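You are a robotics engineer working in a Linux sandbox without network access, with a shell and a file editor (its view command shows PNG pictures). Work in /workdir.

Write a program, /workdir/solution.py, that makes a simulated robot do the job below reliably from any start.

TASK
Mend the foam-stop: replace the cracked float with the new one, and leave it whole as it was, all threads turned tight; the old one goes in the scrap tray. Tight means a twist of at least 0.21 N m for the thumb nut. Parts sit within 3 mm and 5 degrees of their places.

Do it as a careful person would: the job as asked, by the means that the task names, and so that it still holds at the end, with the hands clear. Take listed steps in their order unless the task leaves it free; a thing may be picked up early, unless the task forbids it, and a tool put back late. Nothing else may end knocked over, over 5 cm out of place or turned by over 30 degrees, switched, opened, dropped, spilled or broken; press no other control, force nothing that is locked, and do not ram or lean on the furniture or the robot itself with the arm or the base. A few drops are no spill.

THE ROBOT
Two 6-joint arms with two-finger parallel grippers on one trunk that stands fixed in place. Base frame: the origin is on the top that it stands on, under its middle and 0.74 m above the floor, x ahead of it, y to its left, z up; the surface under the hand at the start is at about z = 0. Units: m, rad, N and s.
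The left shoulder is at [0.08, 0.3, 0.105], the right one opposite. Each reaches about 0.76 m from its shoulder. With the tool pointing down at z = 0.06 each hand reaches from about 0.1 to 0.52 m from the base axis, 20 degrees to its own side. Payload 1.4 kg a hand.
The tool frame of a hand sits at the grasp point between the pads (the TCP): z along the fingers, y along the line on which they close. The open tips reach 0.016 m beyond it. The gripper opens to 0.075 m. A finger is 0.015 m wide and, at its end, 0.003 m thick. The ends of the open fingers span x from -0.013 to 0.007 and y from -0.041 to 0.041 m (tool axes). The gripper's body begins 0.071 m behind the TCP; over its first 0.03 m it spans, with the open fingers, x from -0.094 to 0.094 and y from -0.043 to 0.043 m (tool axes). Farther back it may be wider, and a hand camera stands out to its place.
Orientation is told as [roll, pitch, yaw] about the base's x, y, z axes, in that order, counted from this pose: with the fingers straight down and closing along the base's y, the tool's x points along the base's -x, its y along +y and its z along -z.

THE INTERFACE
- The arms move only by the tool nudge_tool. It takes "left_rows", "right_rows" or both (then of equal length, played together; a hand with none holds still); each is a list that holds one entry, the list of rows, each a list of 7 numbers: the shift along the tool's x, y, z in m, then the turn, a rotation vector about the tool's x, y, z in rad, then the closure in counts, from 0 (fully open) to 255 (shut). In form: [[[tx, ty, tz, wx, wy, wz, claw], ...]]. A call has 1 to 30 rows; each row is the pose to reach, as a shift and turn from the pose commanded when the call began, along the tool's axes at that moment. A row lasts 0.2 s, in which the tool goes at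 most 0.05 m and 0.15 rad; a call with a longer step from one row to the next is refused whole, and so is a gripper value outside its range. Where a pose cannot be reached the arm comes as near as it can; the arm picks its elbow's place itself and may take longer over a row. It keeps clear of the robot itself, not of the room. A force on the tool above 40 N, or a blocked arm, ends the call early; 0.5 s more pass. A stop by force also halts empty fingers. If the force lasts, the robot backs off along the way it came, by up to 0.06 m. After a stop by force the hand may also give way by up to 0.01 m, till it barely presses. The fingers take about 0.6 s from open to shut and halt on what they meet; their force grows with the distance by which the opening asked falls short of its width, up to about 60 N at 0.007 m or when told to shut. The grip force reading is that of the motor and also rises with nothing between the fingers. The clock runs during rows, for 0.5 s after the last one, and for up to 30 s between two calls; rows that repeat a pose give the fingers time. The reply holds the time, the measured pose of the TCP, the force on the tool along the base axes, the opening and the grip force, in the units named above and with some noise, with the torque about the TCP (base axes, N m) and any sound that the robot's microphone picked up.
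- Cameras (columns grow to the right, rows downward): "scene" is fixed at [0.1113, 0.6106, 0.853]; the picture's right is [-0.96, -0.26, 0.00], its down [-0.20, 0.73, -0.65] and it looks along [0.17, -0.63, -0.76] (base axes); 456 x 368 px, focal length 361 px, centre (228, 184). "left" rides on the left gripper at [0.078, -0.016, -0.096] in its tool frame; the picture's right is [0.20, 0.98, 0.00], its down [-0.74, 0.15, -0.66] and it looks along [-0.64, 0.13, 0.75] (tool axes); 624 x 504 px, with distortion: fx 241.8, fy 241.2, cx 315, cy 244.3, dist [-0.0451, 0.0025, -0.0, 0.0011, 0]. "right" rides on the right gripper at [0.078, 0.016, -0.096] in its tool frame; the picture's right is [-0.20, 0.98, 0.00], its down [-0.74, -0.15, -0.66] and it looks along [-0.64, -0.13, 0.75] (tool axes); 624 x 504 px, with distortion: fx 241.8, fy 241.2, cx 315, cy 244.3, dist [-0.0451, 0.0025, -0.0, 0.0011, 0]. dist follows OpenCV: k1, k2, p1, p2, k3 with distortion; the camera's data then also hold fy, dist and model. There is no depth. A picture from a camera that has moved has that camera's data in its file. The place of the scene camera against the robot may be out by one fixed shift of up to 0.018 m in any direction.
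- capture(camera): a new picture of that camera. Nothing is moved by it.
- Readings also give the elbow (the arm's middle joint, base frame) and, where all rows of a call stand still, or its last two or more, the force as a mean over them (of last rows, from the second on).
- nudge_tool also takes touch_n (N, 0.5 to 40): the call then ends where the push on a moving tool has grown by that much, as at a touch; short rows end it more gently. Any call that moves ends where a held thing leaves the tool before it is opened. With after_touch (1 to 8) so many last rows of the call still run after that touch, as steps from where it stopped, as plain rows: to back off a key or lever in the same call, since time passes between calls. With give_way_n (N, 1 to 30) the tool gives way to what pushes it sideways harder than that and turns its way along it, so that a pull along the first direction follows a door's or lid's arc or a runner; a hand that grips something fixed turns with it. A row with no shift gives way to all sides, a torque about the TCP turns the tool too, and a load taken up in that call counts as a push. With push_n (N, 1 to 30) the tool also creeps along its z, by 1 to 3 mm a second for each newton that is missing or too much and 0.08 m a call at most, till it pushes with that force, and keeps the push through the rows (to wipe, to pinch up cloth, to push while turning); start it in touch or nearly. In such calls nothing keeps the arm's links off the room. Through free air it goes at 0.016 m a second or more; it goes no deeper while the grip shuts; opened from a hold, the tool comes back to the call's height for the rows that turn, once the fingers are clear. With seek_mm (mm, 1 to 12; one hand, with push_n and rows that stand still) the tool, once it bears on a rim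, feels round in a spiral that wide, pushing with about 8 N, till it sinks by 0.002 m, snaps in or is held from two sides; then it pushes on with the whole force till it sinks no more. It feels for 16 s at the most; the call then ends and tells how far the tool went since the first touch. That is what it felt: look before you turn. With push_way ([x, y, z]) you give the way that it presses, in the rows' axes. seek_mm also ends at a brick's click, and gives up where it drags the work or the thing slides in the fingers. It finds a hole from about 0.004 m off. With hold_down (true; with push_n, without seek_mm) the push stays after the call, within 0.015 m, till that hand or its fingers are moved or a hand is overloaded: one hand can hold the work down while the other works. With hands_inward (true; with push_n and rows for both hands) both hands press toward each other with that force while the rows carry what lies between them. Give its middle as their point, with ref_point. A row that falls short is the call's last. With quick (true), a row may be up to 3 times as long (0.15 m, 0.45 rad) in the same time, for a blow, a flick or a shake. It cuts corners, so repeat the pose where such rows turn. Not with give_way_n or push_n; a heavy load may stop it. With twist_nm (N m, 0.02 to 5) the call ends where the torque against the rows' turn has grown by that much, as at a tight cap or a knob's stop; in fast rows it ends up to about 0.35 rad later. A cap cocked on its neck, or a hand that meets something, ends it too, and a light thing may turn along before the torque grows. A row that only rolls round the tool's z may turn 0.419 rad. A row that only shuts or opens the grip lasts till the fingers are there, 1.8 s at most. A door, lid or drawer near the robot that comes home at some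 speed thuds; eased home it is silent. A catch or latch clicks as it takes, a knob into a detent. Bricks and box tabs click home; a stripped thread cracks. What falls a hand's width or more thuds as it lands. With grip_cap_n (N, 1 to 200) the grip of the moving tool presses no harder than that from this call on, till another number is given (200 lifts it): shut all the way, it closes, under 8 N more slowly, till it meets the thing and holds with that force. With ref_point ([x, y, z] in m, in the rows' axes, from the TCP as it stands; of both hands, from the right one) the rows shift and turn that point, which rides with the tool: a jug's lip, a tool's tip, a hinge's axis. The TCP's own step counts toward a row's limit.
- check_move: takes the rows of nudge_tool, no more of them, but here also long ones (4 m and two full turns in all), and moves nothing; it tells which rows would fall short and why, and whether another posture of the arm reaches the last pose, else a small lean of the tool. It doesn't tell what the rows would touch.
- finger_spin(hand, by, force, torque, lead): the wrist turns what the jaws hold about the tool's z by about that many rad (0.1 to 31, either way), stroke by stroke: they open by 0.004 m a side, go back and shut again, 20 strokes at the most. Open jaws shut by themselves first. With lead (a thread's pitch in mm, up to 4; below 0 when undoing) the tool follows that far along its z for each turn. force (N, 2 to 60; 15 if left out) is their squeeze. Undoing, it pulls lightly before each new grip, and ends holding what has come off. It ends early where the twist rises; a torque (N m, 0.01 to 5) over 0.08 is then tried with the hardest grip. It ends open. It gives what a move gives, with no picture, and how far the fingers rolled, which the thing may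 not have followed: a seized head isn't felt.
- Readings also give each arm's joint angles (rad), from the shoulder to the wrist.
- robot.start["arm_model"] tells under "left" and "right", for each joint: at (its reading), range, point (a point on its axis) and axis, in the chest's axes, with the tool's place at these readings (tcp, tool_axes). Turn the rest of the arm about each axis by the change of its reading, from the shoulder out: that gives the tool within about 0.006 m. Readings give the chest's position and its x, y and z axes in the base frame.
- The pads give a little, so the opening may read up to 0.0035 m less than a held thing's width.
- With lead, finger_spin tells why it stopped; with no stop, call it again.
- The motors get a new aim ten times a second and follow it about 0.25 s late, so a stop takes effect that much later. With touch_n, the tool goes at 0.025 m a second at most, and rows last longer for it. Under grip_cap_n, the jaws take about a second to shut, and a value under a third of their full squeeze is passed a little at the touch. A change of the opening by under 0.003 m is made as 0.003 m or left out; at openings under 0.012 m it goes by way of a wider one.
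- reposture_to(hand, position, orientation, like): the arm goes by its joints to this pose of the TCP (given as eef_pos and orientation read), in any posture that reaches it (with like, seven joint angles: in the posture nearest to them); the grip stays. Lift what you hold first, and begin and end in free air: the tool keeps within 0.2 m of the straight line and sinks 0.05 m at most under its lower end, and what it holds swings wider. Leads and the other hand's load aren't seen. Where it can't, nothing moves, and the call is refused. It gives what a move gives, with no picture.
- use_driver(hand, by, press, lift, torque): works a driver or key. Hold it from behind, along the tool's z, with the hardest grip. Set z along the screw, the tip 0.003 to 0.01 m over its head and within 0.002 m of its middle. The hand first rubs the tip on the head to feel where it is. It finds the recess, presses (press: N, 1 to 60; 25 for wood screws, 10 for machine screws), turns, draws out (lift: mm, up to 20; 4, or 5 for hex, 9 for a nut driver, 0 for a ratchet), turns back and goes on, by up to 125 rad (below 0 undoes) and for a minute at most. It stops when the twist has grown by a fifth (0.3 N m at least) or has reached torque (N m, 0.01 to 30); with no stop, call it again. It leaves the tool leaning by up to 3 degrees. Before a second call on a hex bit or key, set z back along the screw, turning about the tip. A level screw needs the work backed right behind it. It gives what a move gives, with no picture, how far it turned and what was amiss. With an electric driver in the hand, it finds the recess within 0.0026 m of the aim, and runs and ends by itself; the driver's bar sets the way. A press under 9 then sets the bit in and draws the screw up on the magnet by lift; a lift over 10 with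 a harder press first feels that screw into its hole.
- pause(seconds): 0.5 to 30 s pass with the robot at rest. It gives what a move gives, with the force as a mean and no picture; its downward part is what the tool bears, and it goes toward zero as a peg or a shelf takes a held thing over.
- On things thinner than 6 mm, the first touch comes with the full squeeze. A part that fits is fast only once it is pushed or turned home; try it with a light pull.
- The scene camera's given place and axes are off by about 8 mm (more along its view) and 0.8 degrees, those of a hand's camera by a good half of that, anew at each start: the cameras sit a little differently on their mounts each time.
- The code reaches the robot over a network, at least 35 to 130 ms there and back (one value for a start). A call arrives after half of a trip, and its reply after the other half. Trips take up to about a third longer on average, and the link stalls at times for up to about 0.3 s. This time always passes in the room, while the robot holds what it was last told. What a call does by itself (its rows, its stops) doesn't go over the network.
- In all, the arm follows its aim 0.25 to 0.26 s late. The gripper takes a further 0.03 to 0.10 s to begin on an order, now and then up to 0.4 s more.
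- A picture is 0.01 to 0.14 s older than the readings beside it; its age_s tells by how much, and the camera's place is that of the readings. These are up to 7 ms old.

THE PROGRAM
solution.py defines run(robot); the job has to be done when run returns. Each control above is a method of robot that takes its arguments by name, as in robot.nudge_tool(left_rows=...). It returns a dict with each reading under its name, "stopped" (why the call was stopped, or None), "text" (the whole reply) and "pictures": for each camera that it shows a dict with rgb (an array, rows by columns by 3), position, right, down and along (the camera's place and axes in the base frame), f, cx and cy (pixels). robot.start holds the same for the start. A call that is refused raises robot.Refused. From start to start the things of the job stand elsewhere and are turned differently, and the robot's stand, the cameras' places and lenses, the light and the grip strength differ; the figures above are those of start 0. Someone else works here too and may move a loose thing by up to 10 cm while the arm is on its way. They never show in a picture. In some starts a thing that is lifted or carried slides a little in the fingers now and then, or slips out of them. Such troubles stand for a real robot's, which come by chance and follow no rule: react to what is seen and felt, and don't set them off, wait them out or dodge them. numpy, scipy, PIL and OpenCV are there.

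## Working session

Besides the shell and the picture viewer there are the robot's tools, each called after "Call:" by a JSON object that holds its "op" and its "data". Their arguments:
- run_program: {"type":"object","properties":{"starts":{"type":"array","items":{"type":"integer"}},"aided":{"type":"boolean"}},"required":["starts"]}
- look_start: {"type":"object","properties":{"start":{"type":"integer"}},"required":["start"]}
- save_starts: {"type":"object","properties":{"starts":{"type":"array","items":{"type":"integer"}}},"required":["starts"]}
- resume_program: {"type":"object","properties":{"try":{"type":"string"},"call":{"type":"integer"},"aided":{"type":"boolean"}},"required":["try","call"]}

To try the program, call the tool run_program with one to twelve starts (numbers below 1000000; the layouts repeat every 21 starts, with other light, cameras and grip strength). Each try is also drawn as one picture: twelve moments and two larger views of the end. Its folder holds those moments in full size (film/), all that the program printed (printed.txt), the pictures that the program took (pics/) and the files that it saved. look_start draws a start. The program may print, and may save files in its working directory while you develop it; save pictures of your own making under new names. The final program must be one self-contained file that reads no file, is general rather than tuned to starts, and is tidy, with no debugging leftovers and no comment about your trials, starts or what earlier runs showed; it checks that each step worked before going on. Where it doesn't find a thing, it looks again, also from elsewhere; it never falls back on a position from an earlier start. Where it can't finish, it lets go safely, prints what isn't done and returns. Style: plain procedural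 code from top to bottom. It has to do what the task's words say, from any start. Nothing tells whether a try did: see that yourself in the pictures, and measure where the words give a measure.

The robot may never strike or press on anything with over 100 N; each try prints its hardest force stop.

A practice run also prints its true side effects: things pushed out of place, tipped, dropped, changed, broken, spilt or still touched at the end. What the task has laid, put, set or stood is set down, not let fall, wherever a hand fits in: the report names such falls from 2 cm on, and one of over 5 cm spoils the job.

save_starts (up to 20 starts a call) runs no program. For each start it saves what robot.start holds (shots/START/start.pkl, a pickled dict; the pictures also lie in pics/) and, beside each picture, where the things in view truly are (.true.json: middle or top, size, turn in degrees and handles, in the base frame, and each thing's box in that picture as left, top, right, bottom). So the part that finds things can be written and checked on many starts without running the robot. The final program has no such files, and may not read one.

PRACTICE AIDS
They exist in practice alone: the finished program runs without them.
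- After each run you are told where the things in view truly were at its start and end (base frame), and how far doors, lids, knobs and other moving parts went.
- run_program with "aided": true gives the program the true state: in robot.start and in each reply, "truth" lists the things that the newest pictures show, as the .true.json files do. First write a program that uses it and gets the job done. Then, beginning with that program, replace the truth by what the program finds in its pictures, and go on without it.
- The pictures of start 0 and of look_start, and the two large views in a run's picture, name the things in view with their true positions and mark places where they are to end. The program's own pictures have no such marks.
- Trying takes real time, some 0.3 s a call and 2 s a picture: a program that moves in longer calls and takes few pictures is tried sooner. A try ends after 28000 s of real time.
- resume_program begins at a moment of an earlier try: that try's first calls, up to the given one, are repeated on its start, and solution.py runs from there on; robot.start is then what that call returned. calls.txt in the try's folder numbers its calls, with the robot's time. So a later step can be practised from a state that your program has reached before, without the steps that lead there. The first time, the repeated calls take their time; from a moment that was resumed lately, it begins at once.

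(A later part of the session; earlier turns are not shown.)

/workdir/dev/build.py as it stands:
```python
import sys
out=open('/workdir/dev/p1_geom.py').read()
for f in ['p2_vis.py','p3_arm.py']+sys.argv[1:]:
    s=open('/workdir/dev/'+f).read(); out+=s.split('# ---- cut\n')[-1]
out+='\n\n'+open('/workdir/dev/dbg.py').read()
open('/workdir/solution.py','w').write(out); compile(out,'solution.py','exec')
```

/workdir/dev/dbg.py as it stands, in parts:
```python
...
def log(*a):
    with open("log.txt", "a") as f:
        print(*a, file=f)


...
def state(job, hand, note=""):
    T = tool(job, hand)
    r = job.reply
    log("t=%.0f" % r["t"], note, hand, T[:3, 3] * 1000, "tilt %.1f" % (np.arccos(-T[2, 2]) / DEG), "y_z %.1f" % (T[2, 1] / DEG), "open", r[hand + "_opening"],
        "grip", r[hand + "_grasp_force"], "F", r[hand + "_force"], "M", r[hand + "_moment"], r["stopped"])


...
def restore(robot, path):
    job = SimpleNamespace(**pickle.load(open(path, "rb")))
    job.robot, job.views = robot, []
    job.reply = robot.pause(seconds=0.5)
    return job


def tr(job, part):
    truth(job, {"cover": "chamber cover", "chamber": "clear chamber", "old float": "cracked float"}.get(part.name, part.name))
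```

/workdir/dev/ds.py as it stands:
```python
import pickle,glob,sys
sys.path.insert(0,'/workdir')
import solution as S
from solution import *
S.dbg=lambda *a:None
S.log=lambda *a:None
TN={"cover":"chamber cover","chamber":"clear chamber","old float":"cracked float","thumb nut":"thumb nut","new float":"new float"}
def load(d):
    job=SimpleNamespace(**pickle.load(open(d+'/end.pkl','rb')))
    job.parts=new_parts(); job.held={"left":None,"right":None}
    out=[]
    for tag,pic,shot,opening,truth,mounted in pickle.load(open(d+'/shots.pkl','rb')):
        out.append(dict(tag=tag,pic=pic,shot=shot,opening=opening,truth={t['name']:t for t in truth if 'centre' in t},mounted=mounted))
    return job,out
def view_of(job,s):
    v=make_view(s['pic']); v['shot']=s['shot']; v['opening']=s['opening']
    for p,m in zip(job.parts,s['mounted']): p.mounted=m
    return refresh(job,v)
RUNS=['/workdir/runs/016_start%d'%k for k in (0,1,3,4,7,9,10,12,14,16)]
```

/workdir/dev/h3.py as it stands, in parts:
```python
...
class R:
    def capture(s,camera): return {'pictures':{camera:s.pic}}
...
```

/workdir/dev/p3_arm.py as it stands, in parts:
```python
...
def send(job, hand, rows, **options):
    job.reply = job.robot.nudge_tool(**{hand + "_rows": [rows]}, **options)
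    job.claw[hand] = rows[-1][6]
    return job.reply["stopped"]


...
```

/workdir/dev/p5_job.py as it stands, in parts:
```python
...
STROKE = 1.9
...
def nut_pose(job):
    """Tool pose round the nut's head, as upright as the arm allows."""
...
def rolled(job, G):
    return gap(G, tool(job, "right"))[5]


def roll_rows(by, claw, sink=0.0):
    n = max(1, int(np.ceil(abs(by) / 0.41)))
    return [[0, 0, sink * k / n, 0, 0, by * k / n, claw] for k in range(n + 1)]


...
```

View /tmp/a.png

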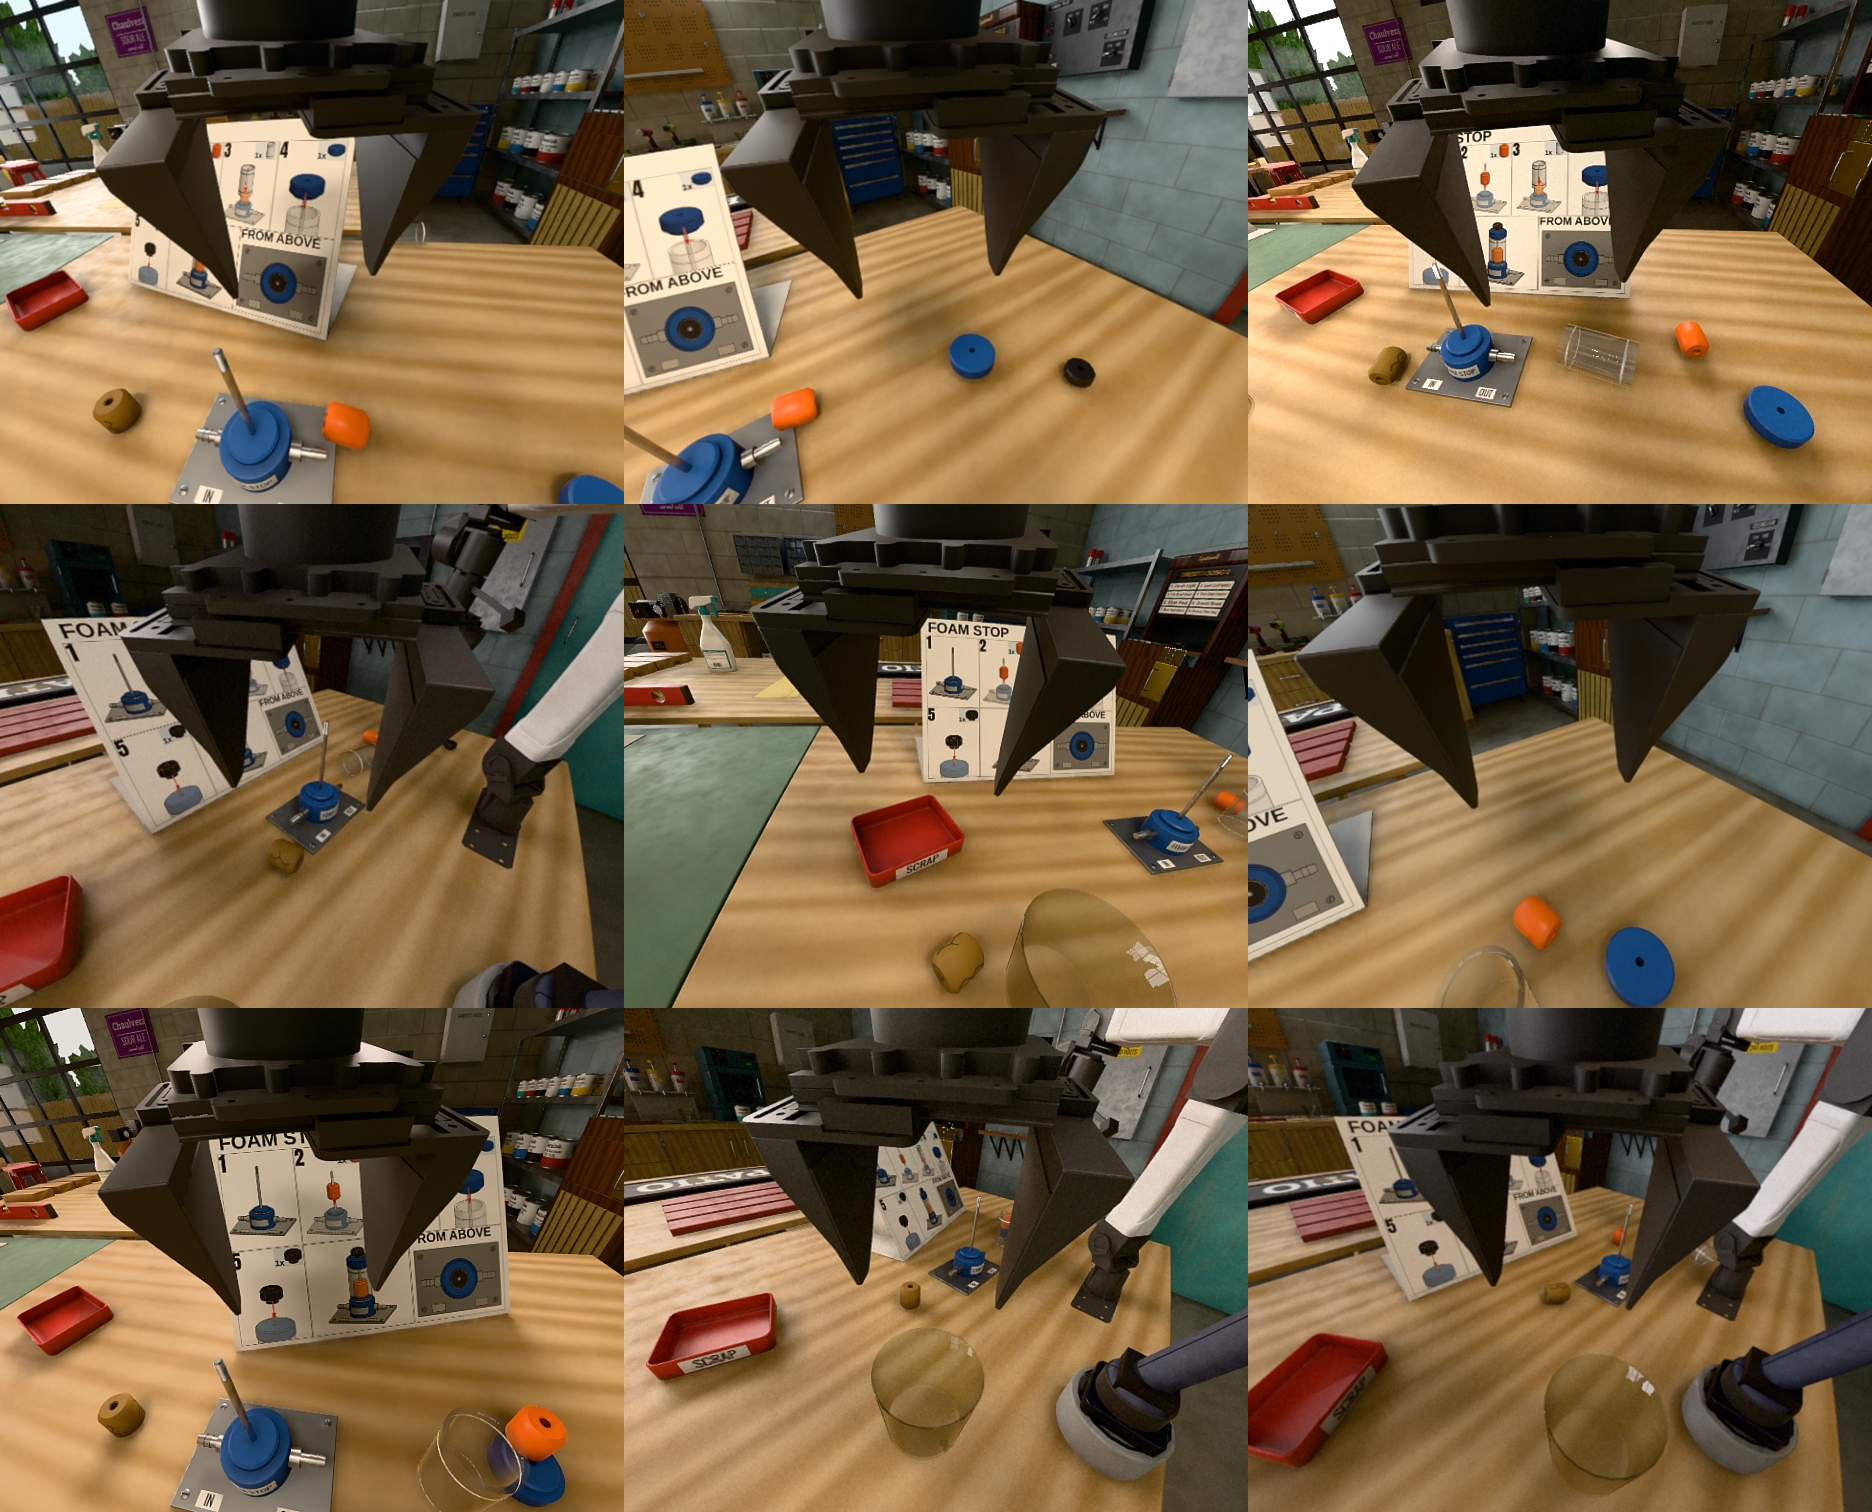

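```bash
cd /workdir/dev; cat > m3.py <<'E'
from ds import *
import matplotlib
E
python3 -c "import matplotlib" 2>&1; cat > m3.py <<'E'
from ds import *
from PIL import Image
tiles=[]
for d,ks in [(RUNS[0],(3,)),(RUNS[1],(11,)),(RUNS[5],(12,)),(RUNS[4],(3,)),(RUNS[6],(10,)),(RUNS[7],(11,))]:
    job,shots=load(d); o=[s for s in shots if s['tag']=='out']
    for k in ks:
        rgb=cv2.GaussianBlur(o[k]['pic']['rgb'].astype(np.float32),(0,0),1.0)
        L=np.log(rgb+8); a=L[...,0]-L[...,1]; b=L[...,1]-L[...,2]
        warm=(a>0.12)&(b>0.2)&(a<0.6)&(L[...,0]>4.3)
        a0,b0=np.median(a[warm]),np.median(b[warm])
        A=np.c_[a[warm]-a0,L[...,0][warm]-np.median(L[...,0][warm])]
        print(a0,b0,np.median(L[...,0][warm]),np.linalg.lstsq(A,b[warm]-b0,rcond=None)[0])
        row=[np.clip(128+(b-b0)*300,0,255),np.clip(128+(a-a0)*800,0,255),np.clip(128+((b-b0)-2.0*(a-a0))*300,0,255)]
        tiles.append(np.hstack([r[::-1,::-1][170:] for r in row]))
Image.fromarray(np.vstack(tiles).astype(np.uint8)).save('/tmp/a.png')
E
python3 m3.py
```

```text
Traceback (most recent call last):
  File "<string>", line 1, in <module>
    import matplotlib
ModuleNotFoundError: No module named 'matplotlib'
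0.24895144 0.45392704 5.228243 [ 2.45 -0.35]
0.254786 0.44829345 5.0138845 [ 2.4  -0.27]
0.25562572 0.48310375 5.1604395 [ 2.58 -0.37]
0.2749076 0.44840693 5.079747 [ 2.68 -0.29]
0.2737646 0.522769 4.95459 [ 2.41 -0.49]
0.22990465 0.48214936 5.0092077 [ 2.66 -0.33]
```

View /tmp/a.png

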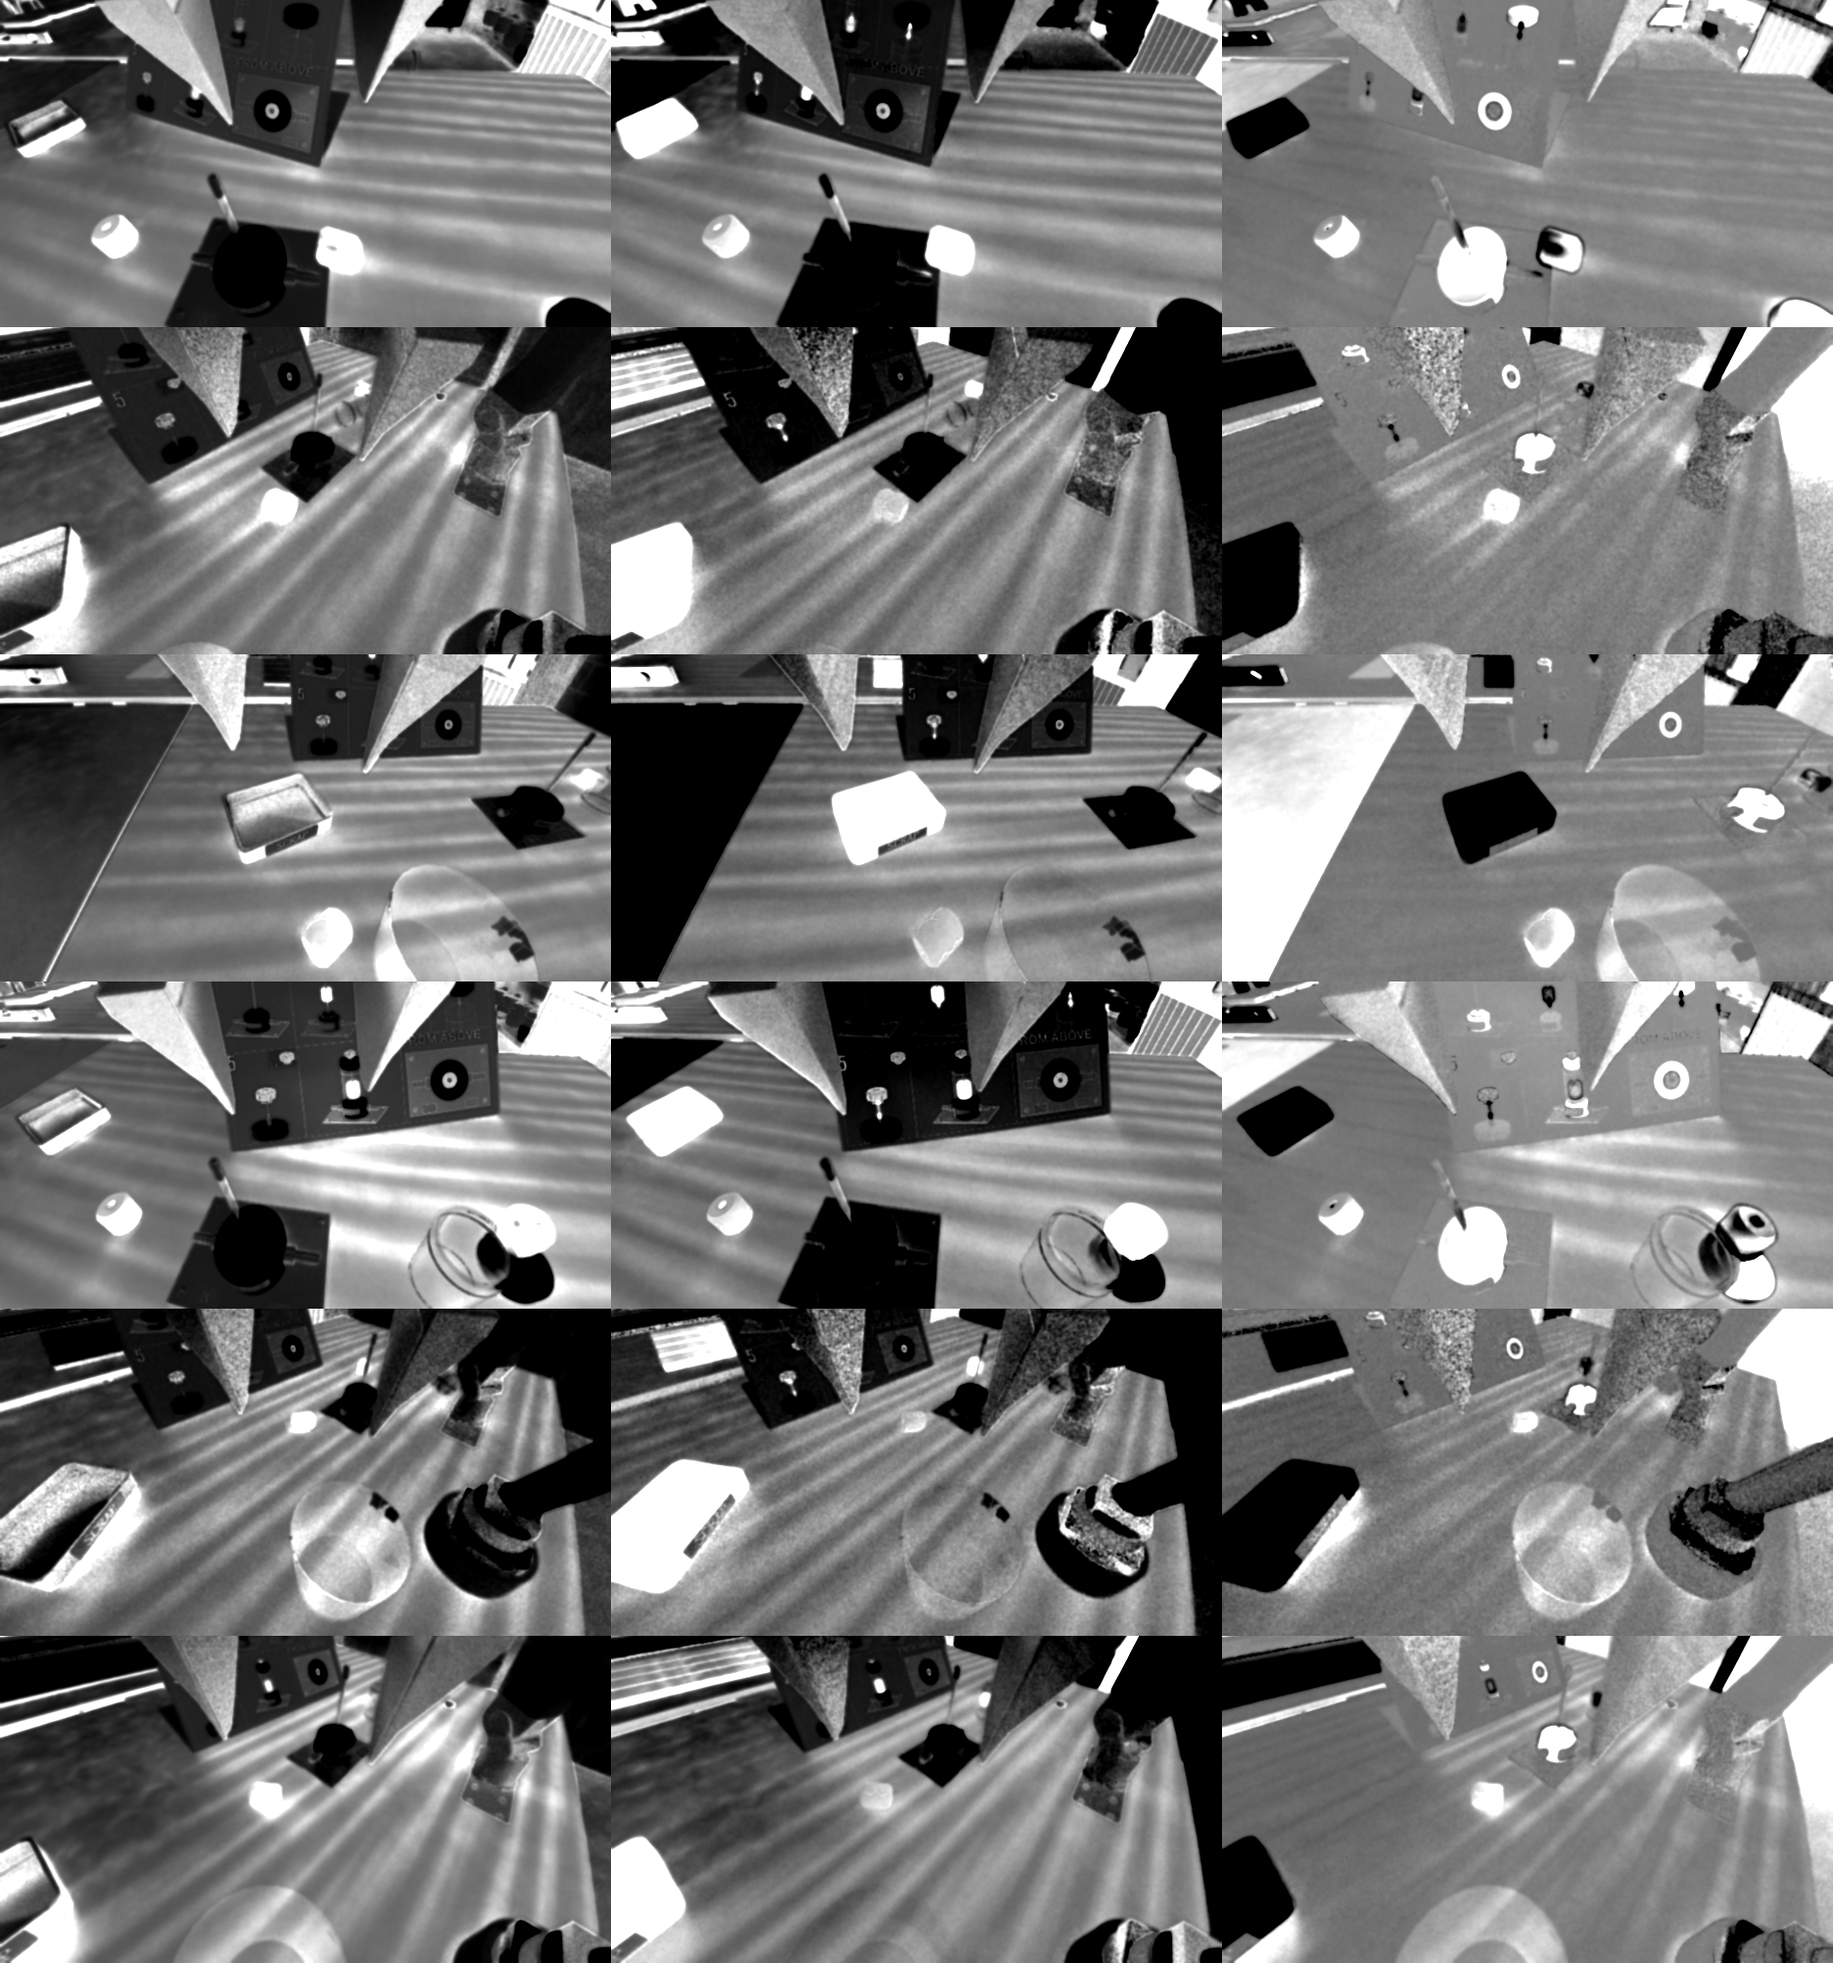

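```bash
cd /workdir/dev; sed -n '88,100p' ../runs/016_start2/calls.txt; cat > e9.py <<'E'

def run(robot):
    job = restore(robot, "/workdir/runs/016_start2/found.pkl")
    hand = "right"; job.claw[hand] = 255
    state(job, hand, "start"); log(job.reply["right_joint angles"], job.model[hand]["range"])
    G = nut_pose(job)
    rows = roll_rows(-STROKE - rolled(job, G), 255, -0.0006)[1:]
    log(robot.check_move(right_rows=[rows])["text"])
    for dz in (0.002, 0.005, 0.01):
        log(dz, robot.check_move(right_rows=[roll_rows(-STROKE - rolled(job, G), 255, -dz)[1:]])["text"])
    for k in range(10):
        send(job, hand, [[0, 0, -0.00006, 0, 0, -0.379, 255]]); state(job, hand, "turn"); log("   ", job.reply["right_joint angles"])
        robot.capture(camera="right"); tr(job, job.parts[0])
E
python3 build.py p4_parts.py p5_job.py e9.py
```

```text
88 125.7 s nudge_tool
89 127.3 s nudge_tool
90 128.1 s nudge_tool
91 128.9 s nudge_tool
92 130.2 s nudge_tool
93 132.9 s nudge_tool
94 134.1 s nudge_tool
95 136.0 s nudge_tool
96 137.2 s nudge_tool
97 138.4 s nudge_tool
98 140.4 s nudge_tool
```

Call:
{"op": "resume_program", "data": {"try": "016_start2", "call": 92, "aided": true}}

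```text
start 2: the program ran to its end; ended at 141 s after 25 calls; force stops 0; side effects: fob nut is still touched; picture: runs/017_start2/film.png
truly, at the start (base frame, m): new float middle [0.363, -0.302, 0.02], turned 174.0 degrees; clear chamber middle [0.295, -0.152, 0.087], turned -90.0 degrees; chamber cover middle [0.295, -0.152, 0.136], turned -90.0 degrees; thumb nut middle [0.295, -0.152, 0.158], turned -90.0 degrees; cracked float middle [0.295, -0.152, 0.07], turned -90.0 degrees; scrap tray top [0.365, 0.315, 0.004], turned -61.0 degrees; scrap tray middle [0.365, 0.315, 0.015], turned -61.0 degrees; leaflet middle [0.534, -0.163, 0.133], turned -83.0 degrees; cup of pale blue paint middle [0.155, 0.128, 0.045], turned -78.0 degrees
truly, at the end (base frame, m): new float middle [0.363, -0.302, 0.02], turned 174.0 degrees; clear chamber middle [0.295, -0.152, 0.087], turned -90.0 degrees; chamber cover middle [0.295, -0.153, 0.137], turned -94.0 degrees; thumb nut middle [0.295, -0.152, 0.164], turned 40.0 degrees; cracked float middle [0.295, -0.152, 0.07], turned -90.0 degrees; scrap tray top [0.365, 0.315, 0.004], turned -61.0 degrees; scrap tray middle [0.365, 0.315, 0.015], turned -61.0 degrees; leaflet middle [0.534, -0.163, 0.133], turned -83.0 degrees; cup of pale blue paint middle [0.155, 0.128, 0.045], turned -78.0 degrees
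```

```bash
cd /workdir/runs; cut -c1-420 017_start2/log.txt
```

```text
t=131 start right [ 297.6  -151.26  167.36] tilt 0.2 y_z 0.1 open 0.0311 grip 24.5 F [-1.2, 0.5, 0.1] M [0.05, 0.03, -0.02] None
[0.394, -0.059, 0.0, 1.703, 1.431, 1.532, 1.759] [[-2.58309, 3.01942], [-1.53589, 2.05949], [0.0, 0.0], [0.03491, 3.05433], [-1.53589, 1.53589], [0.03491, 3.10669], [-2.05949, 2.05949]]
every row is in reach
0.002 every row is in reach
0.005 every row is in reach
0.01 every row is in reach
t=132 turn right [ 298.64 -152.24  167.58] tilt 0.5 y_z -0.5 open 0.0307 grip 22.7 F [-2.2, 0.2, -0.1] M [0.07, -0.14, -0.46] None
    [0.389, 0.005, 0.0, 1.641, 1.442, 1.529, 1.428]
     TRUE thumb nut [0.295, -0.152, 0.164] yaw 44.0 tilt 0
t=133 turn right [ 300.79 -152.39  167.89] tilt 0.2 y_z -0.0 open 0.0305 grip 21.2 F [1.4, 0.6, 0.7] M [-0.06, 0.11, -0.14] None
    [0.408, 0.065, 0.0, 1.578, 1.435, 1.532, 1.058]
     TRUE thumb nut [0.295, -0.152, 0.164] yaw 44.0 tilt 0
t=134 turn right [ 305.29 -152.18  168.44] tilt 1.1 y_z 0.2 open 0.03 grip 18.7 F [-0.9, 1.5, -0.9] M [-0.11, 0.03, -0.15] None
    [0.445, 0.117, 0.0, 1.515, 1.429, 1.538, 0.705]
     TRUE thumb nut [0.295, -0.152, 0.164] yaw 44.0 tilt 0
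t=136 turn right [ 316.85 -146.36  168.9 ] tilt 3.9 y_z 0.4 open 0.0081 grip 0.6 F [0.2, 1.2, -1.0] M [-0.01, 0.01, -0.04] stopped in row 1 (right hand): the held thing left the tool; the commanded pose is now the measured one
    [0.496, 0.154, 0.0, 1.464, 1.395, 1.543, 0.358]
     TRUE thumb nut [0.295, -0.152, 0.164] yaw 39.0 tilt 0
t=137 turn right [ 320.16 -144.17  169.07] tilt 5.0 y_z -0.9 open 0.0003 grip 0.7 F [-0.2, 0.9, -1.0] M [0.0, 0.02, -0.01] None
    [0.546, 0.161, 0.0, 1.454, 1.379, 1.545, 0.037]
     TRUE thumb nut [0.295, -0.152, 0.164] yaw 40.0 tilt 0
t=138 turn right [ 321.74 -144.04  170.01] tilt 4.7 y_z -2.6 open 0.0002 grip 0.0 F [0.2, -0.7, -0.8] M [0.06, 0.0, -0.01] None
    [0.595, 0.161, 0.0, 1.452, 1.386, 1.55, -0.291]
     TRUE thumb nut [0.295, -0.152, 0.164] yaw 40.0 tilt 0
t=138 turn right [ 321.16 -145.51  170.55] tilt 4.6 y_z -3.9 open 0.0002 grip 0.1 F [1.3, 0.6, 0.6] M [0.04, 0.07, 0.02] None
    [0.642, 0.129, 0.0, 1.491, 1.382, 1.557, -0.627]
     TRUE thumb nut [0.295, -0.152, 0.164] yaw 40.0 tilt 0
t=139 turn right [ 320.71 -146.65  170.8 ] tilt 4.3 y_z -4.2 open 0.0002 grip 0.1 F [1.0, 1.2, -0.1] M [0.02, 0.07, 0.0] None
    [0.677, 0.084, 0.0, 1.546, 1.382, 1.562, -0.972]
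     TRUE thumb nut [0.295, -0.152, 0.164] yaw 40.0 tilt 0
t=140 turn right [ 321.43 -146.38  170.59] tilt 4.5 y_z -4.2 open 0.0002 grip 0.0 F [1.3, 1.6, 2.2] M [0.0, 0.0, 0.0] None
    [0.702, 0.028, 0.0, 1.614, 1.372, 1.569, -1.326]
     TRUE thumb nut [0.295, -0.152, 0.164] yaw 40.0 tilt 0
t=141 turn right [ 323.58 -142.    170.53] tilt 5.1 y_z -4.2 open 0.0002 grip 0.1 F [1.4, 0.8, 0.8] M [0.02, 0.0, 0.03] None
    [0.71, -0.035, 0.0, 1.681, 1.349, 1.569, -1.7]
     TRUE thumb nut [0.295, -0.152, 0.164] yaw 40.0 tilt 0
```

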